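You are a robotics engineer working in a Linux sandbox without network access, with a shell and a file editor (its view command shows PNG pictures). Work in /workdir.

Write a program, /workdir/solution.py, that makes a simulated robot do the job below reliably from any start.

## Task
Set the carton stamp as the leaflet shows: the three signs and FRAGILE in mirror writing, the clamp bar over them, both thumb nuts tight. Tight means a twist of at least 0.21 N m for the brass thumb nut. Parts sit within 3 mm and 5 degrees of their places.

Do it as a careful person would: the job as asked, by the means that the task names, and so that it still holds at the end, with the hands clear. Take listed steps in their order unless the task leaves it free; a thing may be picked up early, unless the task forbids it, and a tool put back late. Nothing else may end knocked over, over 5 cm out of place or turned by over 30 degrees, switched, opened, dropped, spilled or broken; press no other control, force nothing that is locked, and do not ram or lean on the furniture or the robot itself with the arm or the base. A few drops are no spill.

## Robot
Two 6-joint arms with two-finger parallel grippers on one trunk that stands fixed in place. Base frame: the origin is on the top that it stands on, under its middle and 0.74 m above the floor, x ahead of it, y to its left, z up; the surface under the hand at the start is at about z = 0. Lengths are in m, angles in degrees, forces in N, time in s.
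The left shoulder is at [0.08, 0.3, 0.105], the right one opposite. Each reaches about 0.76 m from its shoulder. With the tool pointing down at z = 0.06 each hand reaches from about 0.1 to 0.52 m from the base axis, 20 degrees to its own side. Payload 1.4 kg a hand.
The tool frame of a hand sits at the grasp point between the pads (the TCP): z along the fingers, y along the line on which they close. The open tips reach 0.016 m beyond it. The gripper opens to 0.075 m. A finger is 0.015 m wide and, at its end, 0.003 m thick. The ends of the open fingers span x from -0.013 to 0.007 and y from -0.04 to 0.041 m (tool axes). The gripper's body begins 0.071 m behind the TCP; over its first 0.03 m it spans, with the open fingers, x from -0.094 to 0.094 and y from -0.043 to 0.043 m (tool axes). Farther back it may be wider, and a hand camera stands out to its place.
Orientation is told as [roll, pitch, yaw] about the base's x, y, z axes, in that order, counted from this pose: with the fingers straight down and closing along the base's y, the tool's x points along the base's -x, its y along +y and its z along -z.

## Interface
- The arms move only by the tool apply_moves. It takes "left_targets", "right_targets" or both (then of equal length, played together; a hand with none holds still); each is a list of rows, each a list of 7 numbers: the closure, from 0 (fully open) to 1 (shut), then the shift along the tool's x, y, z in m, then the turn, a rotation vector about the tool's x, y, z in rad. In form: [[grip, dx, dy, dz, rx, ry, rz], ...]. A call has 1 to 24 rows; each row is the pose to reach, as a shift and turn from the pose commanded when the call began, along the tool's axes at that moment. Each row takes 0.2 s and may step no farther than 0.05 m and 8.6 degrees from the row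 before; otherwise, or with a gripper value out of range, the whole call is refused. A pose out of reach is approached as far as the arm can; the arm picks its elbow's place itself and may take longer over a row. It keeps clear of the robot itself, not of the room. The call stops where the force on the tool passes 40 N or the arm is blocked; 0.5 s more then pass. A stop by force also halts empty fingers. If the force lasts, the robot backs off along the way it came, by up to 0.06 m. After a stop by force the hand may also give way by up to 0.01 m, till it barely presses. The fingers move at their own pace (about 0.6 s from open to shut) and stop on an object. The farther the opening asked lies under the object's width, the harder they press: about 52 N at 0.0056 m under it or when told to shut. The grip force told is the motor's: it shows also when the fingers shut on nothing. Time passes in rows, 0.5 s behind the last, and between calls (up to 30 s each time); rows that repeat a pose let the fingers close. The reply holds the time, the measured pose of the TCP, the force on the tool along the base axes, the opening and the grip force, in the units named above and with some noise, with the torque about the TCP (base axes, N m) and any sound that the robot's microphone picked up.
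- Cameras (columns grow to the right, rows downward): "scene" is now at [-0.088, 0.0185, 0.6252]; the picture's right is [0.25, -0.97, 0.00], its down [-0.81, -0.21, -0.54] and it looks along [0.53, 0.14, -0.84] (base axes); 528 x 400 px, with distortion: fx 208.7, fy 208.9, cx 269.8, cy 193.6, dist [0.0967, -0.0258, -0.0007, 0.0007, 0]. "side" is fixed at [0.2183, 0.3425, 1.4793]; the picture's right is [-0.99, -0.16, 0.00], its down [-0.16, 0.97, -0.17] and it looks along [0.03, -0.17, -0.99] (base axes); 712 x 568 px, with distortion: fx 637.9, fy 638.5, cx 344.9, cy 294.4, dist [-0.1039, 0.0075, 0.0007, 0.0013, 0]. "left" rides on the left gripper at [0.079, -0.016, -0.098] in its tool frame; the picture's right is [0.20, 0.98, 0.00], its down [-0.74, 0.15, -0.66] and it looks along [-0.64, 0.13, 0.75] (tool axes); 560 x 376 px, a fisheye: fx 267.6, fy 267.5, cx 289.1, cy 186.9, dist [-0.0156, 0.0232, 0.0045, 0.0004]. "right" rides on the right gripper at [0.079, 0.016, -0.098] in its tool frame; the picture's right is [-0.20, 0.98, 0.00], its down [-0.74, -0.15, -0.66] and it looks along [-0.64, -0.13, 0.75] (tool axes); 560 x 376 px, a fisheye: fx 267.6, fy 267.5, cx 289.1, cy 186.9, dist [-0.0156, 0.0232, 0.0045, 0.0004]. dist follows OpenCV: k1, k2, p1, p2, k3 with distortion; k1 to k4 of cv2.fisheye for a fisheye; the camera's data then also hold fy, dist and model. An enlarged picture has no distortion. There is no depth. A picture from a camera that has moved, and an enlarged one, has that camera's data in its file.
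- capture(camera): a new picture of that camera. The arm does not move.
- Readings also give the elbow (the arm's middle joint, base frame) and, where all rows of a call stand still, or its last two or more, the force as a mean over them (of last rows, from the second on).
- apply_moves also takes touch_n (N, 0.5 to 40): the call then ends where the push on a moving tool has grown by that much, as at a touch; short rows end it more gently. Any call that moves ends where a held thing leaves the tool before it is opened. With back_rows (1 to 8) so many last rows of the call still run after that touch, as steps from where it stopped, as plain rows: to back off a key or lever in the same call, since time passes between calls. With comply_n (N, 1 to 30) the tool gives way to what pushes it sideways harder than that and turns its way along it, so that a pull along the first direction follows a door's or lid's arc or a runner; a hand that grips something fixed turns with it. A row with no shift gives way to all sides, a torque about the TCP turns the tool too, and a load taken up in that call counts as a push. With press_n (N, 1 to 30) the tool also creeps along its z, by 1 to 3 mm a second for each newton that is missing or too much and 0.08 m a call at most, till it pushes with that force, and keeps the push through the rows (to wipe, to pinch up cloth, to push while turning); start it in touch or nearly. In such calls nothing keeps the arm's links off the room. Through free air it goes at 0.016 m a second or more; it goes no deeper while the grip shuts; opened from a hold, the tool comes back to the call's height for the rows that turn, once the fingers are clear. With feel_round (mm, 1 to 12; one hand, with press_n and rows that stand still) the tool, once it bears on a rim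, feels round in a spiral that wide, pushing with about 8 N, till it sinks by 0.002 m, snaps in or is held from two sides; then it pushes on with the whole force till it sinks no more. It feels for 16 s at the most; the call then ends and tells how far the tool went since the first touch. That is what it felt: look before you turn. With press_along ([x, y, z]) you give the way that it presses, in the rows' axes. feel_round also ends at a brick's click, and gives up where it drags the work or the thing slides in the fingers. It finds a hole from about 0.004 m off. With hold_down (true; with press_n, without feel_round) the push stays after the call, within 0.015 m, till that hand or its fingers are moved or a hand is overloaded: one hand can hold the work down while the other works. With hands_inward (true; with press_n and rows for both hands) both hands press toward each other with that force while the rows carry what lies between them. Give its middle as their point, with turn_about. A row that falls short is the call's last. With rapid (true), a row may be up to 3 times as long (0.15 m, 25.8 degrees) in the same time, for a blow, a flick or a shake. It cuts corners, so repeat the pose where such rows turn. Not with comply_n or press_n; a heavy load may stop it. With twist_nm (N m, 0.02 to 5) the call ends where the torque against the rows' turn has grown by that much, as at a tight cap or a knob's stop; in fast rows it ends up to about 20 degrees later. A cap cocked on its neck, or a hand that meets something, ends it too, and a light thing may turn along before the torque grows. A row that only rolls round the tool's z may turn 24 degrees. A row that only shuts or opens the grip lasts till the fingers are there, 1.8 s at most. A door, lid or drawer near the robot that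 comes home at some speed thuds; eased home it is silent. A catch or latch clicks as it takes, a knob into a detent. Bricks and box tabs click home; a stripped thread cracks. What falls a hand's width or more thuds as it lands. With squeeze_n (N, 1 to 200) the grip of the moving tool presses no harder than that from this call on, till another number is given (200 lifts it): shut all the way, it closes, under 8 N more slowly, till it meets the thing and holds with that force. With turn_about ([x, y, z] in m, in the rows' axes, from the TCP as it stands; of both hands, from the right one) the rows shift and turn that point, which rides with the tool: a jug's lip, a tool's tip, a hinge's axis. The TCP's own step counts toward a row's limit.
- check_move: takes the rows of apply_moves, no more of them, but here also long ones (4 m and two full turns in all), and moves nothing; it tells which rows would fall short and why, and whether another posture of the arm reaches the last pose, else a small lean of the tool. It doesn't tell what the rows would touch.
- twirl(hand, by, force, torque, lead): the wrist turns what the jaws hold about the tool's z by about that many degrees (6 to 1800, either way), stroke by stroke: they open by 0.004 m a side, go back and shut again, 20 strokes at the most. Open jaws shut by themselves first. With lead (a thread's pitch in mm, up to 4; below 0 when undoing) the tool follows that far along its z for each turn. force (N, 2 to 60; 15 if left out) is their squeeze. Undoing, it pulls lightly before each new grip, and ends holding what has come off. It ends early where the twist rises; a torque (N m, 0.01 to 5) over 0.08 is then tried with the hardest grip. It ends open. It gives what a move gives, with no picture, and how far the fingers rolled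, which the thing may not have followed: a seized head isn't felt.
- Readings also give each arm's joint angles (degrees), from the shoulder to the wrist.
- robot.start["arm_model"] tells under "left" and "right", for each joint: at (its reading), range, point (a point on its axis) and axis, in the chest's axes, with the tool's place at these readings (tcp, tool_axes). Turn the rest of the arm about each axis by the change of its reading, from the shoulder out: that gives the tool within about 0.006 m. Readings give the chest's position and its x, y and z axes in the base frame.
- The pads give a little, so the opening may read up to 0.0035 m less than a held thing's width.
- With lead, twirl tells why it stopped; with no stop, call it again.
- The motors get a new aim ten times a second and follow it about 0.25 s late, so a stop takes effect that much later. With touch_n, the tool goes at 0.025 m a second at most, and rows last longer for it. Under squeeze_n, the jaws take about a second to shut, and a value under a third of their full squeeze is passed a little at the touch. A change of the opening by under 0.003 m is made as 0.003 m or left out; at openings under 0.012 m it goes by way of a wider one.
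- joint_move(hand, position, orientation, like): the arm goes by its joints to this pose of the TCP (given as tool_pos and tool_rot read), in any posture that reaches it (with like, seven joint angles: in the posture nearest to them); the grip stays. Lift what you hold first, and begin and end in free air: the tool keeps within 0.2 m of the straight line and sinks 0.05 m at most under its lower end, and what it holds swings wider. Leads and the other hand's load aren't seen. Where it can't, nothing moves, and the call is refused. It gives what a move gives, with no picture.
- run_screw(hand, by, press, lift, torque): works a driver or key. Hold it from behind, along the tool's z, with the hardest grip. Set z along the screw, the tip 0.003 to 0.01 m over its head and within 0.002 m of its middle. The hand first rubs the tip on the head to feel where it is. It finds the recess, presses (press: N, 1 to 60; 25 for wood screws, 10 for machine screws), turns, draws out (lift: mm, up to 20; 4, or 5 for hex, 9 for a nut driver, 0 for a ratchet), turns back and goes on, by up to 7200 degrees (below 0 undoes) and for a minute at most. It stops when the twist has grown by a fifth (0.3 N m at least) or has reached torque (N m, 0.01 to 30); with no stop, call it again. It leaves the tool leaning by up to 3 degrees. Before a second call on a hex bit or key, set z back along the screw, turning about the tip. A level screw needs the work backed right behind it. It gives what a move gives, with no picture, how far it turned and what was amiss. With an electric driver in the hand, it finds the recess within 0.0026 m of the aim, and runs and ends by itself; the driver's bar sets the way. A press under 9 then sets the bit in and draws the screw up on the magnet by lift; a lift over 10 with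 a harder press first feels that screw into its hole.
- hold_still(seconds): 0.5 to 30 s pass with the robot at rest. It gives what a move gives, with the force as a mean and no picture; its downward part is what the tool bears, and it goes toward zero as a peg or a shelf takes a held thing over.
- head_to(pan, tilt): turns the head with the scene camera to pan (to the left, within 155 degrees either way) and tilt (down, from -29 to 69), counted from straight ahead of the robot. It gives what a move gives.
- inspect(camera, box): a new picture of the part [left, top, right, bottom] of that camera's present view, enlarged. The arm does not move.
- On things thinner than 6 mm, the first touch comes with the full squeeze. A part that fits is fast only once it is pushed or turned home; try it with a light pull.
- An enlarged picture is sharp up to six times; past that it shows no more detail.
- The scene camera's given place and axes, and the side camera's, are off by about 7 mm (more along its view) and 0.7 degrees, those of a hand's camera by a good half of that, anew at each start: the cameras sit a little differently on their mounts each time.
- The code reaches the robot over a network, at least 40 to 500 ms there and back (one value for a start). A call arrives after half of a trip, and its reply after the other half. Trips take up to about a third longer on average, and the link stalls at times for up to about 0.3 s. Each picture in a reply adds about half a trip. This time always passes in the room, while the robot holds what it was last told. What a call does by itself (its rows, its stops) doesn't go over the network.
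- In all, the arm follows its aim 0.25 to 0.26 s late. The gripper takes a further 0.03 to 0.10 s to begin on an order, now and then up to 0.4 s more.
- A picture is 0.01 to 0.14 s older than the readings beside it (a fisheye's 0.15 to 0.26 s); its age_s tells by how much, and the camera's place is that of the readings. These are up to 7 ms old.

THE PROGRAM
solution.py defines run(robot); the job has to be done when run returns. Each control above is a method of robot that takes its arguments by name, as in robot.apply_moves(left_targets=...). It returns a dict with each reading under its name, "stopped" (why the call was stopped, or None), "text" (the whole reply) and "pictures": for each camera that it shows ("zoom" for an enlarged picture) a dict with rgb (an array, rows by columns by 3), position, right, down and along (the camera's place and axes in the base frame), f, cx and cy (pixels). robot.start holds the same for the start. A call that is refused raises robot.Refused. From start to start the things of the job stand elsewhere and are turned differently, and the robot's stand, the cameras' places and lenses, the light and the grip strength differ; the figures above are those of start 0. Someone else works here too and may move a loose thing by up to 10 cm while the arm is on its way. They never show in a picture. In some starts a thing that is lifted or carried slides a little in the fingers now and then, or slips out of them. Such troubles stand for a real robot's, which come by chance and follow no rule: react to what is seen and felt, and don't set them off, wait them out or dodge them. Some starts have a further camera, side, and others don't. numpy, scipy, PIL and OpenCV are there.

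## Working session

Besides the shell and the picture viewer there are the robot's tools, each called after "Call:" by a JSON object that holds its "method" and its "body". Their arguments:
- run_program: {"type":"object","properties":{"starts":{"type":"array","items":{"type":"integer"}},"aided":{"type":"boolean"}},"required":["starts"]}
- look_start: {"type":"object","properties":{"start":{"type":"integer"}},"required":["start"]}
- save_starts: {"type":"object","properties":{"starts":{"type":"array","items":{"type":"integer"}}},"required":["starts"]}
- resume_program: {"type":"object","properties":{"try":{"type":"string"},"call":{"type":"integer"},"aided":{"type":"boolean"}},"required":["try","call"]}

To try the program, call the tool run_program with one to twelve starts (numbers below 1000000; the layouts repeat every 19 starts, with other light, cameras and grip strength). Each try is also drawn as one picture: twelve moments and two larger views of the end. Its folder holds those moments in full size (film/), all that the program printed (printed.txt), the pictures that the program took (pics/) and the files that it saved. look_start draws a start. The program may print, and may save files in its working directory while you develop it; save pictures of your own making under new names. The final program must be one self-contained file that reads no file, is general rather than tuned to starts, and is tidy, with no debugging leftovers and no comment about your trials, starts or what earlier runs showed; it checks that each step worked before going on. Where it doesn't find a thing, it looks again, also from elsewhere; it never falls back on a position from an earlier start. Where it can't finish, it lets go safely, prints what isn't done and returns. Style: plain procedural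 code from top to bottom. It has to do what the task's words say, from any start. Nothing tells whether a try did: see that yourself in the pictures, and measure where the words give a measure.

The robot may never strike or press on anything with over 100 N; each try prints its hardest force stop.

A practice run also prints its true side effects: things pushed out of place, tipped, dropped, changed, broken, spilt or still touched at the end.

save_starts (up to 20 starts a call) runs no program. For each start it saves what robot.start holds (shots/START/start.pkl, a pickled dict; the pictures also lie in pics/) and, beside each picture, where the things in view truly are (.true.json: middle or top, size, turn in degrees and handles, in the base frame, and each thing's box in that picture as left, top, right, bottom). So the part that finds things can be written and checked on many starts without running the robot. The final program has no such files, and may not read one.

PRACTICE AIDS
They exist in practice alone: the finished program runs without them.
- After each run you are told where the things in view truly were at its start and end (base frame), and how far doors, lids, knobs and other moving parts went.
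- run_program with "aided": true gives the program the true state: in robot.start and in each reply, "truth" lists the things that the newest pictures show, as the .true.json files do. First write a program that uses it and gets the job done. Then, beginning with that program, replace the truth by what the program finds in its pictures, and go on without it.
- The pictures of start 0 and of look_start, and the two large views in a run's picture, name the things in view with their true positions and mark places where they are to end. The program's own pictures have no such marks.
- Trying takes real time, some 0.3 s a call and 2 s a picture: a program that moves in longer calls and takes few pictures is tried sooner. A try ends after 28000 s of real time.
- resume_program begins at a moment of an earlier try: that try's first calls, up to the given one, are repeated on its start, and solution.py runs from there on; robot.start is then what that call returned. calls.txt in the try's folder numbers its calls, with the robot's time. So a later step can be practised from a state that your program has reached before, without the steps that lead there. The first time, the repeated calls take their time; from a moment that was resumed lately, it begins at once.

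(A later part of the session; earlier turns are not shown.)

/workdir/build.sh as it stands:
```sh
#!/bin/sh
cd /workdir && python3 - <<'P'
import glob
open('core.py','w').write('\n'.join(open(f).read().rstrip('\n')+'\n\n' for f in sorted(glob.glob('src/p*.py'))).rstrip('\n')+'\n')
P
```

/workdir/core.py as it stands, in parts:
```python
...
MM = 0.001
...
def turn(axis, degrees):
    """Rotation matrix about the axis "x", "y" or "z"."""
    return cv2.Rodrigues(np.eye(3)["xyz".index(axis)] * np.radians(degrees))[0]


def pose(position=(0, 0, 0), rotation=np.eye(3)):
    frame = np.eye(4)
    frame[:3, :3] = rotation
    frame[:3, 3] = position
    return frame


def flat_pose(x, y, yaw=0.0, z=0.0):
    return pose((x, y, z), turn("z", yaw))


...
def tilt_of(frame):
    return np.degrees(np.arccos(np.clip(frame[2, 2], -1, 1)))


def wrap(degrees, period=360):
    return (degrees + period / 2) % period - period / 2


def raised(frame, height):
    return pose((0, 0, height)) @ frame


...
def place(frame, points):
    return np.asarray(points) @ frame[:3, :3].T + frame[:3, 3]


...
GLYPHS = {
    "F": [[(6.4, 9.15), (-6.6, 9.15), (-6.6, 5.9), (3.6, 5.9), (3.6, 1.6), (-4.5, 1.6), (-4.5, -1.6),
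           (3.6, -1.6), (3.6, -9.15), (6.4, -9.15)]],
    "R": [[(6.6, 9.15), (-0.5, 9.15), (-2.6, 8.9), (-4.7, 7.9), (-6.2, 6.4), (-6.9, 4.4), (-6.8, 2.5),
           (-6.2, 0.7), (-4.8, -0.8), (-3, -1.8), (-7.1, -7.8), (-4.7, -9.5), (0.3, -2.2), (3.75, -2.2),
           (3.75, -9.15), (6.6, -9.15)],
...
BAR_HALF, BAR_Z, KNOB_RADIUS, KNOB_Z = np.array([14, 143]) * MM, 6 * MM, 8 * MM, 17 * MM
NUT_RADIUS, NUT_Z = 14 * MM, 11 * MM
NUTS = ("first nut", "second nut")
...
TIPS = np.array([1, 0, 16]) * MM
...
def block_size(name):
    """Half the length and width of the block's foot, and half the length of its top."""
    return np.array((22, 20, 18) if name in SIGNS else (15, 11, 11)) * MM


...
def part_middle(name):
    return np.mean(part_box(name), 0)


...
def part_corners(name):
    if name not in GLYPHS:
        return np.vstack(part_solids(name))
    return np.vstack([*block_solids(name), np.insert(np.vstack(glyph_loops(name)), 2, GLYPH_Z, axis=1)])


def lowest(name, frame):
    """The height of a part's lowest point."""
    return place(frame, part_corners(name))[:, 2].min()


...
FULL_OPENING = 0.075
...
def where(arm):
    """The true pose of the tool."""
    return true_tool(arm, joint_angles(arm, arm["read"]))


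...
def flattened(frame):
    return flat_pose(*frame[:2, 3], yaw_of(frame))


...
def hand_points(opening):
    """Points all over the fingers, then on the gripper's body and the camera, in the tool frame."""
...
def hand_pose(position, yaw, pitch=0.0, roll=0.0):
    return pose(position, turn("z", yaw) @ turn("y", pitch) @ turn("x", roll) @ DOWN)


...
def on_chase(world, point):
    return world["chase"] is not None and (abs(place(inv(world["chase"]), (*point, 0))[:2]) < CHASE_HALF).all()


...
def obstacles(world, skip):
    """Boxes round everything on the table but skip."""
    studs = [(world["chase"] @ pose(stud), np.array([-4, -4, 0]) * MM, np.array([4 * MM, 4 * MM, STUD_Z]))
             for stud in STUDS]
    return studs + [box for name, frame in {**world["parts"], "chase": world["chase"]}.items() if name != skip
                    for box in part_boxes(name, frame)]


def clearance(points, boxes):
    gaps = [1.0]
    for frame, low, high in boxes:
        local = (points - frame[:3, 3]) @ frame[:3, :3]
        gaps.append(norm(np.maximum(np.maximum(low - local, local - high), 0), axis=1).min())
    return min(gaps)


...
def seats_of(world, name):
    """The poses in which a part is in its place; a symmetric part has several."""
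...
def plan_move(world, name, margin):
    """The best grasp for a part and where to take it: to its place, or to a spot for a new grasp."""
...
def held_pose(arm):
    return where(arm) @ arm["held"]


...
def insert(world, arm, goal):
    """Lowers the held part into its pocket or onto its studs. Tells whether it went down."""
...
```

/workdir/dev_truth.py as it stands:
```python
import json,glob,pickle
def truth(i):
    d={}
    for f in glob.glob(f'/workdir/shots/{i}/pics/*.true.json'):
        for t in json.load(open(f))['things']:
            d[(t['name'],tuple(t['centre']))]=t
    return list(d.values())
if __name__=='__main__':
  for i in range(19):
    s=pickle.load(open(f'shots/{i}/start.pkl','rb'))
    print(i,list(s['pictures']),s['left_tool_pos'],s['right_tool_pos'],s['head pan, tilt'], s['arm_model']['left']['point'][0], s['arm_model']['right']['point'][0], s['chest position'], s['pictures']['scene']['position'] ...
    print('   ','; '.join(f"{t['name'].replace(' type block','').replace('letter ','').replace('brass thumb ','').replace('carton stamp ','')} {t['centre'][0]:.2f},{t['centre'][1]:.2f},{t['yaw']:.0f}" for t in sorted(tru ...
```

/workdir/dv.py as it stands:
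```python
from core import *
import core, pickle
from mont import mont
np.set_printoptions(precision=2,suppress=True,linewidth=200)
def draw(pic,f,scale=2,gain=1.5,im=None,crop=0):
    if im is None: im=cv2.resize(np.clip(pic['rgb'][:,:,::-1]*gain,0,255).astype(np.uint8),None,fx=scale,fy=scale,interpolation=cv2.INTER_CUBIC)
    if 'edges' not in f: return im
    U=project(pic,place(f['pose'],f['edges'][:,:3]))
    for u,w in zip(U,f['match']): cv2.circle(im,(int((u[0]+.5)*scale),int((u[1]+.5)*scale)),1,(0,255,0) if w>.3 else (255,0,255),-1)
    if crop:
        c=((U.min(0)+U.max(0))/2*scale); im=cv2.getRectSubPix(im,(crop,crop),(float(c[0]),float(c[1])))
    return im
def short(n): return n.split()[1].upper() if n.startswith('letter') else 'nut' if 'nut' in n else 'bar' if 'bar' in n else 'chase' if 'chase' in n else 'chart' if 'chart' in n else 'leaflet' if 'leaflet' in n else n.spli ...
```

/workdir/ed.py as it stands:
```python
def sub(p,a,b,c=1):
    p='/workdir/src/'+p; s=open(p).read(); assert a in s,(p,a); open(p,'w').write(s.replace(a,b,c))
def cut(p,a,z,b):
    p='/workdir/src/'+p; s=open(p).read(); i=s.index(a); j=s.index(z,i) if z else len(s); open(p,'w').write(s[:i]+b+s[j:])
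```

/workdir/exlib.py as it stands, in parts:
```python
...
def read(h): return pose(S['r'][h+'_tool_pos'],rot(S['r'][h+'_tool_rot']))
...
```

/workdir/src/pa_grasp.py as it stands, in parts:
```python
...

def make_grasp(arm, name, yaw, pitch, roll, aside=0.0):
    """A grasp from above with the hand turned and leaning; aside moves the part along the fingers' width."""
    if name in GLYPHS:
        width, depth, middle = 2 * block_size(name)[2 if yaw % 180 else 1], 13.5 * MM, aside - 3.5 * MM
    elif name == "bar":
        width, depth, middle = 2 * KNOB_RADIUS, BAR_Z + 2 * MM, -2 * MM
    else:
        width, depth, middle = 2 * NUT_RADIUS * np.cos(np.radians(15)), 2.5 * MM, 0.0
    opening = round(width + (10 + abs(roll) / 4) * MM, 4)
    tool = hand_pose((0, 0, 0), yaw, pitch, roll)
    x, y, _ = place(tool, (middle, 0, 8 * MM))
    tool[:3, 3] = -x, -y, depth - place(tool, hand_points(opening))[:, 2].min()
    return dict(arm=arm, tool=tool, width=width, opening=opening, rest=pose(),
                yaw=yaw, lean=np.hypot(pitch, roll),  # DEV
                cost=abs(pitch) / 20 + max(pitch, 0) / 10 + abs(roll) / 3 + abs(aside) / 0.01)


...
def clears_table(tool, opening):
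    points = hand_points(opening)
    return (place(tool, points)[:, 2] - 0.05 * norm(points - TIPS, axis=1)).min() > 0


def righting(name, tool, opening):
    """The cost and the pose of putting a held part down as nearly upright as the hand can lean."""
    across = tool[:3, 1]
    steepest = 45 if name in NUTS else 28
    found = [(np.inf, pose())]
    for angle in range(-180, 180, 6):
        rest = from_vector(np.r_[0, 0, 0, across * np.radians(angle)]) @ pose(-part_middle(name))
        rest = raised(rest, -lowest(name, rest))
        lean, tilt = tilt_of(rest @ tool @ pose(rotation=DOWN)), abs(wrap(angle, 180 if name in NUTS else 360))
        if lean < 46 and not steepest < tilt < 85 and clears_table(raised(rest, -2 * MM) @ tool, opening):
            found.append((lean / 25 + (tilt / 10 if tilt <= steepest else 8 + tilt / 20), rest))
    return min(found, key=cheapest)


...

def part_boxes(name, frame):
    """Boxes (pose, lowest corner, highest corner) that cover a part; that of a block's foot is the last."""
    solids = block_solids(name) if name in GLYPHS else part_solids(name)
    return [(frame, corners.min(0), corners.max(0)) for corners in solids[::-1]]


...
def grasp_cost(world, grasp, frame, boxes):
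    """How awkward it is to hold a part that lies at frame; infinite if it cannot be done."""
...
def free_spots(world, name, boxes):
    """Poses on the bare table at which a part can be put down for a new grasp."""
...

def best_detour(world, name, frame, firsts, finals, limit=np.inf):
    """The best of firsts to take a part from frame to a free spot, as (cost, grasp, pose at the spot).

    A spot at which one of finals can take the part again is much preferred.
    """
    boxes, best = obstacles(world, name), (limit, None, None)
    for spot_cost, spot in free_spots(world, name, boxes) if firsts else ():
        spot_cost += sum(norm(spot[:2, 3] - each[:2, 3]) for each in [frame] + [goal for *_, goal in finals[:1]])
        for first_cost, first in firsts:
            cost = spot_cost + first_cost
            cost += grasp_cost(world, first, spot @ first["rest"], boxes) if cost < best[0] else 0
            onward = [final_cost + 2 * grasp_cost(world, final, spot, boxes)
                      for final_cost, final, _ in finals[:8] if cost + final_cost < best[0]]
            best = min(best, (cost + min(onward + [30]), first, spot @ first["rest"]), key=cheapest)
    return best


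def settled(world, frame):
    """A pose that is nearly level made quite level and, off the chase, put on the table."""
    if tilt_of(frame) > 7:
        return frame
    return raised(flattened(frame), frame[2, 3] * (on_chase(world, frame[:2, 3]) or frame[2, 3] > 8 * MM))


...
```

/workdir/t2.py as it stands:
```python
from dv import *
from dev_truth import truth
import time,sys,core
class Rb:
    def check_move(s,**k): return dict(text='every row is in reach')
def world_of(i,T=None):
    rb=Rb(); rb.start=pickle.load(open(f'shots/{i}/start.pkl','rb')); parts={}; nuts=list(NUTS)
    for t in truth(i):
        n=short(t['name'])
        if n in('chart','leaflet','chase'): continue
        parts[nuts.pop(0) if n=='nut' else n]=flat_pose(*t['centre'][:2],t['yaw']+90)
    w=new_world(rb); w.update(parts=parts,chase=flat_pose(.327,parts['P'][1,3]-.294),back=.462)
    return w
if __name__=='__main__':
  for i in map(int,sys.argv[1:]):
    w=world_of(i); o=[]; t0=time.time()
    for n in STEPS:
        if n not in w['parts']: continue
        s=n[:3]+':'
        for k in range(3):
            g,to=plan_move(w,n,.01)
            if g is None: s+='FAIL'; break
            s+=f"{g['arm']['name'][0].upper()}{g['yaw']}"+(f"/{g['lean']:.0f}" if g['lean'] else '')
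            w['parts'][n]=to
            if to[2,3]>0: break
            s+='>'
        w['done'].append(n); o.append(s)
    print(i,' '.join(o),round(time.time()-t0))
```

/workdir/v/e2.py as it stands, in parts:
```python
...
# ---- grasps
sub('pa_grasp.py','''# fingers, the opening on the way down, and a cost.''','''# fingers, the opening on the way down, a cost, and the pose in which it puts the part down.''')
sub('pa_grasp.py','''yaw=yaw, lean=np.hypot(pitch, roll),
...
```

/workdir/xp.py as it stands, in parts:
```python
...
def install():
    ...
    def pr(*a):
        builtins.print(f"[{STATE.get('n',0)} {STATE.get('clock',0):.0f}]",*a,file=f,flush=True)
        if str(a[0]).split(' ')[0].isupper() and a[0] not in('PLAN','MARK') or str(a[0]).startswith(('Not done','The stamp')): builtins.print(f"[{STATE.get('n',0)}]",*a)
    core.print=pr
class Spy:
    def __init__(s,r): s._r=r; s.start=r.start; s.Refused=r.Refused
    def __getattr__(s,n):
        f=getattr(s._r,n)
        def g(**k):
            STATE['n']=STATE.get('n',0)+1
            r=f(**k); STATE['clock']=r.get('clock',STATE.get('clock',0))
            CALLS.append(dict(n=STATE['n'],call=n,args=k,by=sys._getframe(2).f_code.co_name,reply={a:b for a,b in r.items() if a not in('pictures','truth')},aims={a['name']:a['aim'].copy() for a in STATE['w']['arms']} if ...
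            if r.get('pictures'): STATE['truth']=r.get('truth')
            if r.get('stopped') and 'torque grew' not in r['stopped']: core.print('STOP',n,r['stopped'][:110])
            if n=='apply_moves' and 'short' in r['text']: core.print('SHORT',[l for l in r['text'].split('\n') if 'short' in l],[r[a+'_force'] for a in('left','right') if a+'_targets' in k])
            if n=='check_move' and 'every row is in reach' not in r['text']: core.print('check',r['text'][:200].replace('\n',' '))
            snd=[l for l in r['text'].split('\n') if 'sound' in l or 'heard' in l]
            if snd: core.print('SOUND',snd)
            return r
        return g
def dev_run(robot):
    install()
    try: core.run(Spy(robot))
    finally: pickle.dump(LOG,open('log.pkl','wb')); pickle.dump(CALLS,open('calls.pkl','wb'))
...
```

```bash
cd /workdir && sed -i 's/^    return w$/    for a in w["arms"]: a["parked"]=True\n    return w/' t2.py && (python3 t2.py 0 1 2 3 4 2>&1 | tail -5 & python3 t2.py 5 6 7 8 9 2>&1 | tail -5; wait)
```

```text
5 gla:R0/10 umb:R0 arr:R0 F:R270/29 R:R270/29 A:L90/20>R90 G:R90 I:R270/29 L:L180>R90 E:R90 bar:R180/10 fir:R90 sec:R60 4
6 gla:R0/10 umb:R90 arr:R0 F:R90/29 R:L270/10 A:L270/10 G:L270 I:L270/10 L:L270/10 E:L270/10 bar:R180/10 fir:R210 sec:R90>L0 5
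7 gla:R90/10 umb:R0 arr:R0 F:R270 R:L90/12>R90 A:R90 G:L270/20 I:L270/20 L:L0>R90 E:L0>R90 bar:R180/20 fir:R240 sec:R0 5
8 gla:R0/10 umb:R270/12>R0 arr:R270/12 F:L270/20 R:L270/10 A:L270/10 G:L270/10 I:L270/10 L:L270/10 E:L270/10 bar:L180/20 fir:R330 sec:R90>L0 4
9 gla:R0/29 umb:R90/10 arr:R90/10 F:L180>R90 R:L270/10 A:L270/10 G:L0>L270/10 I:L90/20 L:L270/10 E:L270/10 bar:L180/29 fir:R0 sec:L0 3
0 gla:R0/20 umb:R0/10 arr:R0/10 F:L270 R:L270/10 A:R90 G:L90>L270/10 I:L90/10 L:L270/10 E:L270/10 bar:L0/10 fir:R30 sec:R60>L0 5
1 gla:L0 umb:L270/10 arr:R0>L0 F:L270/29 R:L90 A:L90 G:L90 I:L270 L:L270/10 E:L90/10 bar:L0/10 fir:L0 sec:L30 2
2 gla:R0 umb:R0 arr:R0 F:R90 R:R90/20 A:R90 G:L90>R90 I:L90/20 L:R90 E:L270/20 bar:R0/10 fir:R90 sec:R90/29>R60 5
3 gla:R0/10 umb:R0 arr:R0 F:L180>R90 R:L270/10 A:L270/10 G:L270/10 I:L90/10 L:L270/10 E:L270/20 bar:R180/20 fir:R0 sec:R90>L0 5
4 gla:R0/10 umb:R90 arr:R0 F:R270/10>R90 R:L270/10 A:L90/20>R90 G:L180>R90 I:L90/10 L:L270/10 E:L270/10 bar:R180/10 fir:R0 sec:R0>L0 7
```

```bash
cd /workdir && cat > t15.py <<'E'
from t2 import *
rng=np.random.default_rng(int(sys.argv[1]))
for k in range(int(sys.argv[2])):
    i=int(rng.integers(19)); w=world_of(i); j=int(rng.integers(13)); n=STEPS[j]
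    if n=='bar' or n not in w['parts']: continue
    for m in STEPS[:j]: w['parts'][m]=seats_of(w,m)[0]; w['done'].append(m)
    kind=rng.choice(['side','end','down']) if n in GLYPHS else 'rim'
    Rm={'side':turn('x',90),'end':turn('y',104.5),'down':turn('x',180),'rim':turn('x',90)}[kind]
    p0=w['parts'].pop(n)[:2,3]; boxes=obstacles(w,n)
    for _ in range(100):
        xy=p0+(seats_of(w,n)[0][:2,3]-p0)*rng.random()**2+rng.normal(0,.02,2)
        f=flat_pose(*xy,rng.uniform(0,360))@pose(rotation=Rm)@pose(-part_middle(n)); f=raised(f,-lowest(n,f)+(.0141 if on_chase(w,xy) else 0))
        if clearance(place(f,np.vstack([part_corners(n),part_middle(n)])),[b for b in boxes if not(on_chase(w,xy) and b[2][1]>.14 and b[2][0]>.05)])>.003: break
    w['parts'][n]=f; s=''; t0=time.time()
    for _ in range(4):
        g,to=plan_move(w,n,.01)
        if g is None: s+=' FAIL'; break
        s+=f" {g['arm']['name'][0].upper()}{g['yaw']}/{g['lean']:.0f}"
        t=tilt_of(to)
        if on_chase(w,to[:2,3]): break
        w['parts'][n]=flattened(to) if t<50 or n in NUTS else to
    print(i,n[:3],kind,xy.round(2),'C' if on_chase(w,xy) else '',s,round(time.time()-t0,1),flush=True)
E
(python3 t15.py 1 22 2>&1 | tail -22 & python3 t15.py 2 22 2>&1 | tail -22; wait)
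```

```text
15 F side [0.27 0.02] C  R(90, 3, 12)/-35 R90/0 0.9
5 sec rim [ 0.44 -0.54]   R(90, 7, 30)/-35 R0/0 1.6
3 F side [0.2  0.08]   L(90, 3, 12)/-35 R90/0 0.9
17 sec rim [ 0.33 -0.15]   R(270, 7, 150)/-35 R0/0 2.1
11 G down [0.29 0.06] C  R(0, 7, 138)/0 L(0, 7, 90)/35 R(0, 7, 12)/35 R90/0 4.2
16 I down [0.34 0.23]   L(180, 7, 108)/-35 L(0, 7, 90)/0 R(180, 7, 12)/-35 R90/0 4.1
9 L end [0.32 0.16] C  L(180, -1, 24)/-35 L270/10 1.4
16 gla down [ 0.21 -0.09]   L(180, 7, 102)/35 R(0, 7, 24)/-35 R0/10 1.7
1 arr side [ 0.36 -0.14]   R(90, -1, 12)/-35 L270/0 0.9
1 R down [0.23 0.28]   L(0, 7, 102)/35 R(180, 7, 24)/-35 L90/0 2.6
14 A end [0.26 0.28]   L(0, 7, 90)/0 R(180, 7, 12)/-35 R90/0 2.2
3 fir rim [ 0.27 -0.4 ]   R(90, 7, 36)/-18 L120/0 2.0
15 L end [0.31 0.02] C  L(180, 3, 24)/-35 R90/0 1.2
3 G end [0.39 0.4 ]   L(0, 7, 90)/0 R(180, 7, 12)/-35 R90/0 2.2
5 G down [ 0.24 -0.25]   R(180, 7, 138)/0 R(180, 7, 90)/18 L(0, 7, 12)/-35 R90/0 3.5
9 umb down [ 0.2 -0.1]   L(180, 7, 102)/-35 L(0, 7, 24)/35 L0/0 2.1
1 fir rim [0.3  0.04]   R(270, 7, 150)/-35 L0/0 2.3
2 gla side [ 0.35 -0.13] C  R(270, 7, 90)/0 R(270, 3, 12)/35 R0/0 1.3
18 I down [0.16 0.03]   L(180, 7, 108)/-35 L(180, 7, 90)/0 R(0, 7, 12)/35 R90/0 4.3
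14 sec rim [ 0.31 -0.11]   R(90, -1, 18)/-35 R120/0 1.9
8 G down [0.23 0.33]   L(0, 7, 102)/35 R(180, 7, 24)/-35 R90/0 2.4
18 F down [0.38 0.05]   R(0, 7, 108)/-35 R(0, 7, 90)/0 R(0, 7, 12)/-35 R270/0 3.6
15 G down [0.29 0.14]   L(180, 7, 108)/-35 R(180, 7, 90)/0 L(0, 7, 12)/35 R90/0 4.1
6 R end [0.32 0.3 ]   L(0, 7, 24)/35 R90/0 1.1
9 G side [0.32 0.31]   L(90, 3, 12)/-35 L270/10 0.9
18 A down [0.24 0.03]   L(0, 7, 120)/18 R(180, 7, 90)/-18 R(0, 7, 12)/35 R90/0 3.4
16 A end [0.28 0.05] C  L(180, 3, 24)/-35 R90/0 0.9
1 R down [0.22 0.23]   L(0, 7, 102)/35 R(180, 7, 24)/-35 L90/0 2.6
1 L down [0.13 0.51]   L(0, 7, 102)/35 L(0, 7, 24)/35 L90/0 2.2
14 arr down [ 0.37 -0.07] C  R(180, 7, 138)/0 R(0, 7, 90)/18 R(0, 7, 90)/0 R(0, 7, 90)/0 4.3
17 gla down [ 0.21 -0.08]   L(180, 7, 102)/-35 R(0, 7, 24)/35 L270/0 1.7
12 fir rim [ 0.36 -0.24]   R(270, 7, 150)/-35 L0/0 2.1
0 I end [0.32 0.43]   L(0, 7, 90)/0 L(0, 7, 90)/0 L(0, 7, 90)/0 L(0, 7, 90)/0 4.7
6 L down [0.38 0.14]   L(180, 7, 108)/-35 R(180, 7, 90)/0 L(0, 7, 12)/35 R90/0 4.3
7 R end [0.14 0.22]   L(0, 7, 24)/35 R90/0 1.1
2 R side [ 0.5  -0.15]   FAIL 0.1
7 E side [ 0.34 -0.  ] C  R(270, 7, 90)/0 R(90, 3, 12)/-35 R90/0 2.4
5 umb down [ 0.28 -0.37] C  R(0, 7, 138)/0 R(180, 7, 90)/18 R(180, 7, 12)/35 R90/0 2.6
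9 fir rim [ 0.4  -0.16]   R(270, 7, 150)/-35 L0/0 2.1
2 sec rim [ 0.38 -0.25] C  R(90, 3, 18)/-35 R60/0 2.1
```

```bash
cd /workdir && cat > v/e3.py <<'E'
import sys; sys.path.insert(0,'/workdir')
from ed import *
cut('pa_grasp.py','def righting(','def part_boxes','''def righting(name, tool, across, opening):
    """The cost and the pose of putting a held part down, turned about across as nearly upright as can be."""
    steepest = 45 if name in NUTS else 28
    angles = np.arange(-180, 180, 6)
    rotations = Rotation.from_rotvec(np.outer(angles, across), degrees=True).as_matrix()
    leans = np.degrees(np.arccos(-rotations[:, 2] @ tool[:3, 2] * 0.999))
    tilts = abs(wrap(angles, 180 if name in NUTS else 360))
    costs = leans / 25 + np.where(tilts <= steepest, tilts / 10, 10 + abs(tilts - 95) / 5)
    for k in sorted(np.flatnonzero((leans < 46) & ((tilts <= steepest) | (tilts > 80))), key=costs.__getitem__):
        rest = pose(rotation=rotations[k]) @ pose(-part_middle(name))
        rest = raised(rest, -lowest(name, rest))
        if clears_table(raised(rest, -2 * MM) @ tool, opening):
            return costs[k], rest
    return np.inf, pose()


def fallen_grasps(world, name, frame):
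    """The ways to take a part that does not stand upright, best first; the fingers close across its own z."""
    found = []
    for yaw, pitch, roll, depth in itertools.product(range(0, 360, 90 if name in GLYPHS else 30),
                                                     (0, -18, 18, -35, 35), (0, -14, 14), (7 * MM, 3 * MM, -MM)):
        x, y, z = turn("z", -yaw) @ frame[2, :3]
        height = {"bar": KNOB_Z - 4 * MM}.get(name, NUT_Z / 2 if name in NUTS else 19 * MM if yaw % 180 else 15 * MM)
        tool = hand_pose((0, 0, height), yaw, math.degrees(math.atan2(x, z)) + pitch, roll) @ pose((0, 0, depth) - TIPS)
        slope = max(abs(math.degrees(math.asin(frame[2, :3] @ tool[:3, 1]))), abs(roll))
        width = grip_width(name, yaw)
        opening = round(width + (12 + 0.7 * slope) * MM, 4)
        own = part_boxes(name, pose())[-1:] if name == "bar" or name in GLYPHS and yaw % 180 else []
        if (slope < 36 and opening < FULL_OPENING and clears_table(frame @ tool, opening)
                and clearance(place(tool, hand_points(width)), own) > 1.5 * MM):
            cost, rest = righting(name, tool, turn("z", yaw)[:, 1], opening)
            cost += abs(pitch) / 25 + abs(roll) / 4 + slope / 10 + (7 * MM - depth) / (4 * MM)
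            found += [dict(arm=arm, tool=tool, width=width, opening=opening, rest=rest, cost=cost,
                           yaw=(yaw, round(depth * 1e3), roll, round(tilt_of(rest))), lean=pitch,  # DEV
                           )
                      for arm in world["arms"]]
    return sorted(found, key=lambda grasp: grasp["cost"])


''')
cut('pa_grasp.py','def make_grasp(','    opening = round','''def grip_width(name, yaw):
    if name in GLYPHS:
        return 2 * block_size(name)[2 if yaw % 180 else 1]
    return 2 * KNOB_RADIUS if name == "bar" else 2 * NUT_RADIUS * np.cos(np.radians(15))


def make_grasp(arm, name, yaw, pitch, roll, aside=0.0):
    """A grasp from above with the hand turned and leaning; aside moves the part along the fingers' width."""
    if name in GLYPHS:
        depth, middle = 13.5 * MM, aside - 3.5 * MM
    else:
        depth, middle = (BAR_Z + 2 * MM, -2 * MM) if name == "bar" else (2.5 * MM, 0.0)
    width = grip_width(name, yaw)
''')
cut('pa_grasp.py','def best_detour(','def settled','''def best_detour(world, name, frame, firsts, finals, limit=np.inf):
    """The best of firsts to take a part from frame to a free spot, as (cost, grasp, pose at the spot).

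    A spot at which the part can be taken again, by one of finals if it is then upright, is much preferred.
    """
    boxes, best = obstacles(world, name), (limit, None, None)
    spots = free_spots(world, name, boxes) if firsts else []
    for first_cost, first in firsts:
        if tilt_of(first["rest"]) < 60 or name in NUTS:
            lying, nexts = pose(), [(cost, grasp) for cost, grasp, _ in finals[:8]]
        else:
            lying = first["rest"]
            nexts = [(grasp["cost"], grasp) for grasp in fallen_grasps(world, name, lying)[:6]]
        for cost, spot in spots:
            cost += first_cost + sum(norm((spot - each)[:2, 3]) for each in [frame] + [goal for *_, goal in finals[:1]])
            cost += grasp_cost(world, first, spot @ first["rest"], boxes) if cost < best[0] else 0
            onward = [next_cost + 2 * grasp_cost(world, grasp, spot @ lying, boxes)
                      for next_cost, grasp in nexts if cost + next_cost < best[0]]
            best = min(best, (cost + min(onward + [30]), first, spot @ first["rest"]), key=cheapest)
    return best


''')
E
python3 v/e3.py && ./build.sh && (python3 t15.py 1 22 2>&1 | tail -22 & python3 t15.py 2 22 2>&1 | tail -22; wait)
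```

```text
8 G down [0.23 0.33]   L(0, 7, 0, 102)/35 R(180, 7, 0, 24)/-35 R90/0 3.1
18 F down [0.38 0.05]   L(0, 7, 0, 102)/35 R(180, 7, 0, 24)/-35 R90/0 2.7
15 G down [0.29 0.14]   L(180, -1, 0, 102)/-35 R(180, 7, 0, 24)/-35 R90/0 3.1
6 R end [0.32 0.3 ]   L(0, 7, 0, 24)/35 R90/0 1.2
9 G side [0.32 0.31]   L(90, 3, 0, 12)/-35 L270/10 1.1
18 A down [0.24 0.03]   L(0, 7, 0, 102)/35 R(180, 7, 0, 24)/-35 R90/0 3.0
16 A end [0.28 0.05] C  L(180, 3, 0, 24)/-35 R90/0 1.0
1 R down [0.22 0.23]   L(0, 7, 0, 102)/35 R(180, 7, 0, 24)/-35 L90/0 3.3
1 L down [0.13 0.51]   L(0, 7, 0, 102)/35 L(0, 7, 0, 24)/35 L90/0 3.2
14 arr down [ 0.37 -0.07] C  R(180, 7, 0, 102)/-35 R(0, 7, 0, 24)/35 R0/10 2.7
17 gla down [ 0.21 -0.08]   R(0, 7, 0, 102)/-35 R(0, 7, 0, 24)/-35 L0/0 2.0
12 fir rim [ 0.36 -0.24]   R(270, 7, 0, 150)/-35 L0/0 2.2
0 I end [0.32 0.43]   L(0, 7, 0, 96)/0 L(0, 7, 0, 18)/35 L90/10 3.6
6 L down [0.38 0.14]   L(180, -1, 0, 102)/-35 R(180, 7, 0, 24)/-35 R90/0 3.1
7 R end [0.14 0.22]   L(0, 7, 0, 24)/35 R90/0 1.0
2 R side [ 0.5  -0.15]   FAIL 0.1
7 E side [ 0.34 -0.  ] C  R(270, 7, 0, 96)/0 R(270, 3, 0, 18)/35 R90/0 3.4
5 umb down [ 0.28 -0.37] C  R(0, 7, 0, 102)/-35 R(0, 7, 0, 24)/-35 R0/0 2.1
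9 fir rim [ 0.4  -0.16]   R(270, 7, 0, 150)/-35 L0/0 2.0
2 sec rim [ 0.38 -0.25] C  R(90, 3, 0, 18)/-35 R60/0 1.9
15 F side [0.27 0.02] C  R(90, 3, 0, 12)/-35 R90/0 1.0
5 sec rim [ 0.44 -0.54]   R(90, 7, 0, 30)/-35 R0/0 1.6
3 F side [0.2  0.08]   L(90, 3, 0, 12)/-35 R90/0 0.9
17 sec rim [ 0.33 -0.15]   R(270, 7, 0, 150)/-35 R0/0 2.0
11 G down [0.29 0.06] C  R(180, 7, 0, 102)/35 L(0, 7, 0, 24)/-35 R90/0 3.4
16 I down [0.34 0.23]   L(180, -1, 0, 102)/-35 L(180, 7, 0, 24)/-35 R90/0 3.3
9 L end [0.32 0.16] C  L(180, -1, 0, 24)/-35 L270/10 1.5
16 gla down [ 0.21 -0.09]   L(180, 7, 0, 102)/35 R(0, 7, 0, 24)/-35 R0/10 2.2
1 arr side [ 0.36 -0.14]   R(90, -1, 0, 12)/-35 L270/0 1.0
1 R down [0.23 0.28]   L(0, 7, 0, 102)/35 R(180, 7, 0, 24)/-35 L90/0 3.3
14 A end [0.26 0.28]   L(0, 7, 0, 96)/0 L(0, 7, 0, 18)/35 R90/0 3.2
3 fir rim [ 0.27 -0.4 ]   R(90, 7, 0, 36)/-18 L120/0 2.0
15 L end [0.31 0.02] C  L(180, 3, 0, 24)/-35 R90/0 1.2
3 G end [0.39 0.4 ]   L(0, 7, 0, 96)/0 L(0, 7, 0, 18)/35 R90/0 3.9
5 G down [ 0.24 -0.25]   R(180, 7, 0, 138)/0 R(180, 7, 0, 96)/18 R(180, 7, 0, 18)/35 R90/0 5.7
9 umb down [ 0.2 -0.1]   R(180, 7, 0, 102)/-35 R(0, 7, 0, 24)/35 L270/0 2.7
1 fir rim [0.3  0.04]   R(270, 7, 0, 150)/-35 L0/0 2.2
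2 gla side [ 0.35 -0.13] C  R(270, 7, 0, 96)/0 R(270, 3, 0, 18)/35 R0/0 2.1
18 I down [0.16 0.03]   L(0, 7, 0, 102)/35 R(180, 7, 0, 24)/-35 R90/0 3.2
14 sec rim [ 0.31 -0.11]   R(90, -1, 0, 18)/-35 R120/0 1.9
```

```bash
cd /workdir && python3 - <<'E'
s=open('xp.py').read()
s=s.replace('''            r=f(**k); STATE['clock']''','''            r=forced_slip(s._r,f,k) if n=='apply_moves' and STATE.get('slip') else f(**k)
            STATE['clock']''')
s=s.replace("class Spy:",'''def forced_slip(robot,f,k):
    arm=[a for a in STATE['w']['arms'] if a['name']+'_targets' in k][0]; key=arm['name']+'_targets'; rows=k[key]; rng=STATE['rng']
    fr=sys._getframe(3); st=[]
    while fr: st.append(fr.f_code.co_name); fr=fr.f_back
    if not(arm['holds'] and len(rows)>4 and ('carry_over' in st or st[:2]==['rise','pick']) and rng.random()<STATE['slip']*len(rows)/24): return f(**k)
    j=int(rng.integers(2,len(rows))); o=max(1-(arm['width']+.012)/FULL_OPENING,0); z=[0.]*6
    f(**{key:rows[:j]}); f(**{key:[[o]+z]*2}); r=f(**{key:[[1.]+z]*3}); STATE['n']+=2
    core.print('FORCED',arm['holds'],(held_pose(dict(arm,read=pose(r[arm['name']+'_tool_pos'],arm['read'][:3,:3])))[:3,3]*1e3).round())
    return dict(r,stopped='slipped (forced)')
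class Spy:''')
s=s.replace("def dev_run(robot):\n    install()","def dev_run(robot,slip=0):\n    install(); STATE.update(slip=slip,rng=np.random.default_rng(int(abs(robot.start['left_tool_pos'][0])*1e4+abs(robot.start['right_tool_pos'][1])*1e5)))")
s=s.replace("if r.get('stopped') and 'torque grew' not in r['stopped']","if r.get('stopped') and 'torque grew' not in r['stopped'] and 'forced' not in r['stopped']")
s=s.replace("a[0] not in('PLAN','MARK')","a[0] not in('PLAN','MARK','SEARCH')")
open('xp.py','w').write(s)
E
cat > solution.py <<'E'
import sys; sys.path.insert(0,'/workdir')
import xp
def run(robot): xp.dev_run(robot,0.14)
E
```

```text
(no output)
```

Call:
{"method": "run_program", "body": {"starts": [11,12], "aided": true}}

```text
start 11: the program ran to its end; ended at 2000 s after 1318 calls; force stops 0; side effects: stamp nut0 on the floor; picture: runs/030_start11/film.png
truly, at the start (base frame, m): letter f type block middle [0.502, 0.205, 0.014], turned -171.0 degrees; letter r type block middle [0.237, 0.162, 0.014], turned 179.0 degrees; letter a type block middle [0.179, 0.293, 0.014], turned -169.0 degrees; letter g type block middle [0.326, 0.181, 0.014], turned -167.0 degrees; letter i type block middle [0.265, 0.359, 0.014], turned -8.0 degrees; letter l type block middle [0.42, 0.052, 0.014], turned 83.0 degrees; letter e type block middle [0.375, 0.265, 0.014], turned 21.0 degrees; arrows type block middle [0.346, -0.361, 0.014], turned -39.0 degrees; umbrella type block middle [0.153, -0.358, 0.014], turned 96.0 degrees; glass type block middle [0.461, -0.23, 0.014], turned -52.0 degrees; clamp bar middle [0.492, -0.024, 0.009], turned 84.0 degrees; brass thumb nut middle [0.367, -0.248, 0.006], turned 26.0 degrees; brass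 thumb nut middle [0.212, -0.243, 0.006], turned 25.0 degrees; letter k type block middle [0.407, 0.31, 0.014], turned -90.0 degrees; letter p type block middle [0.275, 0.244, 0.014], turned 0.0 degrees; type setting chart middle [0.672, -0.282, 0.107], turned -95.0 degrees
truly, at the end (base frame, m): 
[216] FORCED R [266. -41.  65.]
[216] LOST or tipped R 0.0 2
[242] FORCED R [ 179. -133.   67.]
[242] LOST or tipped R 0.0 6
[292] FORCED R [191. -78.  65.]
[292] LOST or tipped R 0.0 1
[316] LOST or tipped R 0.0209 96
[344] SHORT ["right hand out of reach, approached as far as the arm can: row 13 (row 13: the arm would meet the robot's body; short by 0.009 m and 0.0 degrees)"] [[1.2, -0.1, 1.3]]
[350] SHORT ["right hand out of reach, approached as far as the arm can: row 12 (row 12: the arm would meet the robot's body; short by 0.013 m and 0.0 degrees)"] [[0.3, 0.2, 1.2]]
[398] FORCED A [215. 297.  55.]
[398] LOST or tipped A 0.0 2
[612] REVIEW ['G']
[821] FORCED second nut [ 297. -175.   52.]
[821] LOST or tipped second nut 0.0 0
[823] SOUND ['heard: thud']
[1318] Not done: second nut

start 12: the program ran to its end; ended at 1889 s after 1046 calls; force stops 0; side effects: none; picture: runs/030_start12/film.png
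truly, at the start (base frame, m): letter f type block middle [0.187, 0.151, 0.014], turned -111.0 degrees; letter r type block middle [0.194, -0.023, 0.014], turned -100.0 degrees; letter a type block middle [0.276, 0.297, 0.014], turned -92.0 degrees; letter g type block middle [0.483, 0.276, 0.014], turned 23.0 degrees; letter i type block middle [0.496, 0.063, 0.014], turned -151.0 degrees; letter l type block middle [0.345, 0.308, 0.014], turned -133.0 degrees; letter e type block middle [0.437, 0.214, 0.014], turned 6.0 degrees; arrows type block middle [0.17, -0.311, 0.014], turned -92.0 degrees; umbrella type block middle [0.14, -0.085, 0.014], turned 90.0 degrees; glass type block middle [0.288, -0.511, 0.014], turned -82.0 degrees; clamp bar middle [0.416, 0.034, 0.009], turned -90.0 degrees; brass thumb nut middle [0.352, -0.305, 0.006], turned 45.0 degrees; brass thumb nut middle [0.362, -0.377, 0.006], turned -66.0 degrees; letter k type block middle [0.407, 0.31, 0.014], turned -90.0 degrees; letter p type block middle [0.275, 0.244, 0.014], turned 0.0 degrees; type setting chart middle [0.623, -0.304, 0.107], turned -75.0 degrees
truly, at the end (base frame, m): letter f type block middle [0.294, -0.126, 0.019], turned -90.0 degrees; letter r type block middle [0.294, -0.101, 0.019], turned -90.0 degrees; letter a type block middle [0.294, -0.076, 0.019], turned -90.0 degrees; letter g type block middle [0.294, -0.05, 0.019], turned -90.0 degrees; letter i type block middle [0.294, -0.025, 0.019], turned 90.0 degrees; letter l type block middle [0.294, 0.001, 0.019], turned -90.0 degrees; letter e type block middle [0.294, 0.026, 0.019], turned -90.0 degrees; arrows type block middle [0.352, -0.108, 0.019], turned -90.0 degrees; umbrella type block middle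 [0.352, -0.05, 0.019], turned -90.0 degrees; glass type block middle [0.353, 0.008, 0.019], turned -90.0 degrees; clamp bar middle [0.319, -0.05, 0.022], turned -90.0 degrees; brass thumb nut middle [0.32, -0.178, 0.025], turned 150.0 degrees; brass thumb nut middle [0.32, 0.078, 0.025], turned -8.0 degrees; letter p type block middle [0.275, 0.244, 0.014], turned 0.0 degrees; letter k type block middle [0.407, 0.31, 0.014], turned -90.0 degrees
[93] FORCED umbrella [361. -43.  77.]
[93] LOST or tipped umbrella 0.0 3
[181] SHORT ["right hand out of reach, approached as far as the arm can: row 13 (row 13: the arm would meet the robot's body; short by 0.003 m and 0.0 degrees)"] [[0.5, -0.4, 1.4]]
[221] FORCED F [298. -84.  85.]
[221] LOST or tipped F 0.0 4
[242] LOST or tipped F 0.0211 14
[300] FORCED A [349.  57.  77.]
[300] LOST or tipped A 0.0 2
[416] FORCED L [311.  -1.  73.]
[416] LOST or tipped L 0.0 3
[530] NOT SET E
[602] REVIEW ['R']
[823] TOO CLOSE second nut
[838] TOO CLOSE second nut
[867] TOO CLOSE second nut
[884] TOO CLOSE second nut
[907] TOO CLOSE second nut
[910] FORCED second nut [234. 153.  64.]
[910] LOST or tipped second nut 0.0 3
[1046] The stamp is set.
```

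```bash
cd /workdir
sed -n '/^\[5[12][0-9] /,/^\[615 /p' runs/030_start12/trace.txt | cut -c1-170 | grep -v "line\|held" | head -90
```

```text
[511 888] chase 0.58 82 [-1.18  0.69  0.46 -0.12 -0.01 -0.2 ]
[513 894]   sunk [[-1.0, 0.3, 8.6], [-0.9, 0.2, 8.5]] [2.0, -0.7, 10.7] None
[517 898] chase 0.56 82 [-1.15  0.79  0.6  -0.1  -0.02 -0.22]
[521 909]   sunk [[-0.8, 0.4, 8.3], [-0.7, 0.4, 8.4]] [2.6, -1.6, 10.7] None
[525 914] chase 0.58 85 [-1.13  0.46  0.42 -0.1  -0.   -0.18]
[527 920]   sunk [[-0.0, 0.6, 0.1], [-0.0, 0.6, -0.0]] [0.9, -0.4, 6.0] None
[530 923] chase 0.36 50 [-1.06  0.29  0.83 -0.06 -0.04 -0.05]
[530 923] NOT SET E
[530 923] SEARCH E
[533 927]    glyph E 0.9 (np.float64(0.71), 'F', 1)
[533 927]    fallen E 0.43 112 [303.  26.  -1.] 7
[534 927]    glyph E 0.29 (np.float64(0.47), 'glass', 1)
[534 927]    fallen E 0.0 80 [295.  25.   8.] 7
[534 927] look E 0.43 [ 4.6 -5.4 -5.7] 7.2
[534 927] PLAN E 848.0 right (90, -1, 0, 0) 0 [0.19 0.04 0.  ]
[539 942]    glyph E 0.32 (np.float64(0.4), 'glass', 1)
[539 942]    fallen E 0.0 46 [297.  28.   4.] 5
[540 942]    glyph E 0.94 (np.float64(0.75), 'F', 1)
[540 942]    fallen E 0.69 162 [297.  31.   5.] 1
[540 942] look E 0.69 [-5.2  4.8  5.7] 1.0
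[542 948] grasp [-1.   0.5 -0.7] 0.0211
[550 960] PLAN E 960.0 right 90 10.0 [0.3  0.03 0.01]
[553 963]    glyph E 0.97 (np.float64(0.78), 'F', 1)
[553 963] look E 0.6 [-0.9  0.8 -0.4] 0.4
[555 968] grasp [-1.2  0.4 -0.6] 0.0211
[560 973] chase 0.74 86 [-1.06 -0.26 -0.63  0.12  0.03 -0.13]
[570 998]   sunk [[0.5, 0.0, 0.3], [0.5, 0.1, -0.0]] [0.8, 1.3, 4.2] None
[573 1001] chase 0.59 71 [-1.05 -0.41 -0.17  0.14 -0.02 -0.17]
[574 1001] is_set E 0.77 [[-0.2, 0.6, 0.4], [-0.1, 0.5, 0.2]]
[576 1005] chase 0.64 150 [-0.34 -0.3  -0.24 -0.02 -0.03  0.1 ]
[577 1005] is_set glass 0.93 [[0.5, 0.6, 0.1], [0.7, 0.3, 0.2]]
[578 1005] chase 0.65 151 [-0.32 -0.31 -0.26 -0.   -0.03  0.09]
[579 1005] is_set umbrella 0.91 [[-0.3, -0.3, 1.0], [-0.5, -0.1, 1.1]]
[580 1005] chase 0.64 150 [-0.3  -0.21 -0.25 -0.02 -0.03  0.08]
[581 1005] is_set arrows 0.95 [[-0.0, 0.6, 0.4], [-0.1, 0.7, 0.4]]
[582 1005] chase 0.64 151 [-0.3  -0.22 -0.24 -0.01 -0.03  0.08]
[583 1005] is_set F 0.85 [[-0.9, 0.3, 1.8], [-0.8, 0.1, 1.8]]
[584 1005] chase 0.65 152 [-0.38 -0.23 -0.32 -0.01 -0.04  0.08]
[585 1005] is_set R 0.0 [[0.0, 0.0, -0.0], [0.0, 0.0, -0.0]]
[586 1005] chase 0.65 152 [-0.37 -0.23 -0.31 -0.01 -0.05  0.07]
[587 1005] is_set A 0.83 [[-0.1, 0.3, 0.5], [-0.1, 0.3, 0.4]]
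[588 1005] chase 0.65 154 [-0.36 -0.24 -0.32 -0.03 -0.03  0.07]
[589 1005] is_set G 0.0 [[0.0, -0.0, 0.0], [0.0, -0.0, 0.0]]
[590 1005] chase 0.66 155 [-0.35 -0.25 -0.3  -0.02 -0.03  0.07]
[591 1005] is_set I 0.98 [[0.1, 0.9, -0.0], [0.3, 0.6, -0.0]]
[592 1005] chase 0.65 152 [-0.35 -0.26 -0.27 -0.01 -0.04  0.07]
[593 1005] is_set L 0.0 [[0.0, -0.0, -0.0], [0.0, -0.0, -0.0]]
[594 1005] chase 0.65 153 [-0.33 -0.26 -0.28 -0.01 -0.04  0.08]
[595 1005] is_set E 0.94 [[0.2, 1.1, -0.1], [0.3, 1.0, -0.0]]
[597 1013] chase 0.76 163 [-0.31 -0.98 -0.33 -0.   -0.09 -0.1 ]
[598 1013] is_set R 0.0 [[0.0, 0.0, -0.0], [0.0, 0.0, -0.0]]
[599 1013] chase 0.76 163 [-0.27 -0.97 -0.3   0.01 -0.1  -0.12]
[600 1013] is_set G 0.95 [[-0.8, 0.4, -0.2], [-0.7, 0.2, -0.2]]
[601 1013] chase 0.77 164 [-0.28 -0.98 -0.32 -0.   -0.09 -0.11]
[602 1013] is_set L 0.97 [[-0.8, 0.5, -0.1], [-0.6, 0.2, -0.1]]
[602 1013] REVIEW ['R']
[602 1013] MARK E 602
[602 1013] SEARCH R
[605 1018]    glyph R 0.87 (np.float64(0.74), 'P', 1)
[605 1018]    fallen R 0.46 102 [304. -94.   2.] 6
[606 1018]    glyph R 0.41 (np.float64(0.48), 'glass', 1)
[606 1018]    fallen R 0.0 65 [298. -99.   8.] 4
[606 1018] look R 0.46 [ 3.6  1.8 -3.1] 6.2
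[608 1022] chase 0.63 152 [-0.17 -0.52 -0.46 -0.02  0.08  0.06]
[609 1022] is_set R 0.66 [[0.0, 0.5, 0.0], [0.0, 0.5, -0.0]]
[611 1026] chase 0.65 153 [-0.37 -0.16 -0.35  0.01 -0.03  0.08]
[612 1026] is_set glass 0.93 [[0.4, 0.6, 0.2], [0.7, 0.3, 0.3]]
[613 1026] chase 0.66 154 [-0.35 -0.15 -0.36  0.01 -0.04  0.07]
[614 1026] is_set umbrella 0.92 [[-0.4, -0.3, 1.1], [-0.6, -0.2, 1.3]]
[615 1026] chase 0.66 154 [-0.33 -0.17 -0.32  0.01 -0.05  0.06]
```

```bash
cd /workdir && sed -n '/^\[8[01][0-9] /,/^\[925 /p' runs/030_start12/trace.txt | cut -c1-170 | head -70
```

```text
[801 1394] look second nut 0.77 [-0.1  0.5  1.7] 0.1
[803 1399] grasp [-0.1  0.1 -0.8] 0.0261
[805 1400] held second nut 0.89 [-0.1  0.  -0.   0.3 -0.4  0.1]
[807 1405] held second nut 0.87 [ 0.1  0.1  2.4 -0.3 -1.   0.1]
[813 1416] PLAN second nut 1080.3 left 0 0.0 [0.32 0.08 0.02]
[817 1424] look second nut 0.75 [-1.1 -0.1  0.9] 0.1
[819 1430] grasp [-0.5  2.  -2.7] 0.0261
[821 1431] held second nut 0.93 [ 0.3  0.2 -0.1 -0.8 -0.  -0.4]
[823 1435] held second nut 0.91 [ 0.1 -0.  -0.1  0.1 -0.   0. ]
[823 1435] TOO CLOSE second nut
[825 1440] held second nut 0.91 [-0.1  0.   0.1 -0.   0.  -0.1]
[829 1448] PLAN second nut 1447.7 left 0 0.0 [0.32 0.08 0.02]
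[832 1450] look second nut 0.76 [0.1 0.1 2.1] 0.1
[834 1455] grasp [-1.   1.  -2.7] 0.0261
[836 1457] held second nut 0.92 [ 0.6  0.1 -0.5 -0.2 -0.2 -0.4]
[838 1461] held second nut 0.92 [ 0.4  0.  -0.3  0.   0.1 -0.2]
[838 1461] TOO CLOSE second nut
[840 1466] held second nut 0.91 [-0.3  0.1  2.4  0.2 -1.8  0.1]
[844 1474] PLAN second nut 1473.6 left 0 0.0 [0.32 0.08 0.02]
[847 1476] look second nut 0.78 [-0.2 -0.5  1.9] 0.1
[848 1480] grasp [ 0.2  2.9 -2.8] 0.0371
[850 1482] PLAN second nut 1482.5 left 60 0.0 [0.32 0.08 0.02]
[853 1486] look second nut 0.83 [ 0.6 -0.4  1.9] 0.2
[854 1490] grasp [-1.5  2.7 -2.8] 0.0371
[856 1493] PLAN second nut 1492.9 left 240 0.0 [0.32 0.08 0.02]
[860 1501] look second nut 0.84 [-2.3  2.3  2.1] 0.2
[862 1506] grasp [-0.5  1.8 -2.8] 0.0261
[864 1507] held second nut 0.89 [-0.1  0.5  0.  -0.1 -0.2 -0.2]
[867 1515] held second nut 0.91 [ 0.2 -0.2  0.1 -0.   0.2 -0.1]
[867 1515] TOO CLOSE second nut
[870 1524] held second nut 0.93 [-0.2  0.1 -0.2  0.1 -0.   0. ]
[874 1531] PLAN second nut 1530.9 left 210 0.0 [0.32 0.08 0.02]
[877 1534] look second nut 0.86 [-2.2  0.1  1.9] 0.2
[879 1539] grasp [-1.9  1.3 -2.7] 0.0261
[881 1541] held second nut 0.89 [ 0.2  0.6 -0.3 -0.1 -0.1 -0.6]
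[884 1549] held second nut 0.92 [ 0.3 -0.6  0.1  0.1  0.3 -0.1]
[884 1549] TOO CLOSE second nut
[887 1558] held second nut 0.82 [-0.4  0.4  2.9 -0.  -2.2  0.1]
[891 1565] PLAN second nut 1565.0 left 210 0.0 [0.32 0.08 0.02]
[894 1568] look second nut 0.87 [-1.2 -0.4  2.1] 0.2
[895 1571] grasp [-1.7  3.  -3. ] 0.0371
[897 1574] PLAN second nut 1573.9 left 300 0.0 [0.32 0.08 0.02]
[900 1578] look second nut 0.81 [-1.7  0.6  1.7] 0.2
[902 1583] grasp [-0.9  3.1 -2.3] 0.0261
[904 1584] held second nut 0.85 [ 0.3  0.2 -0.7 -0.1 -0.3 -0.1]
[907 1591] held second nut 0.92 [ 0.3 -0.2 -0.   0.1  0.2 -0.1]
[907 1591] TOO CLOSE second nut
[910 1591] FORCED second nut [234. 153.  64.]
[910 1598] LOST or tipped second nut 0.0 3
[912 1601] SEARCH second nut
[916 1604] look second nut 0.74 [  3.8  -3.4 -62.2] 0.3
[916 1604] PLAN second nut 1604.5 left 0 0.0 [0.32 0.08 0.02]
[919 1609] look second nut 0.8 [ 0.5 -0.8  1.2] 0.1
[921 1614] grasp [-0.5 -0.7 -1.3] 0.0261
[923 1616] held second nut 0.94 [ 1.1  0.2 -0.5 -0.1 -0.5 -0.5]
[925 1620] held second nut 0.9 [ 0.3 -0.2 -0.1  0.1  0.  -0.1]
```

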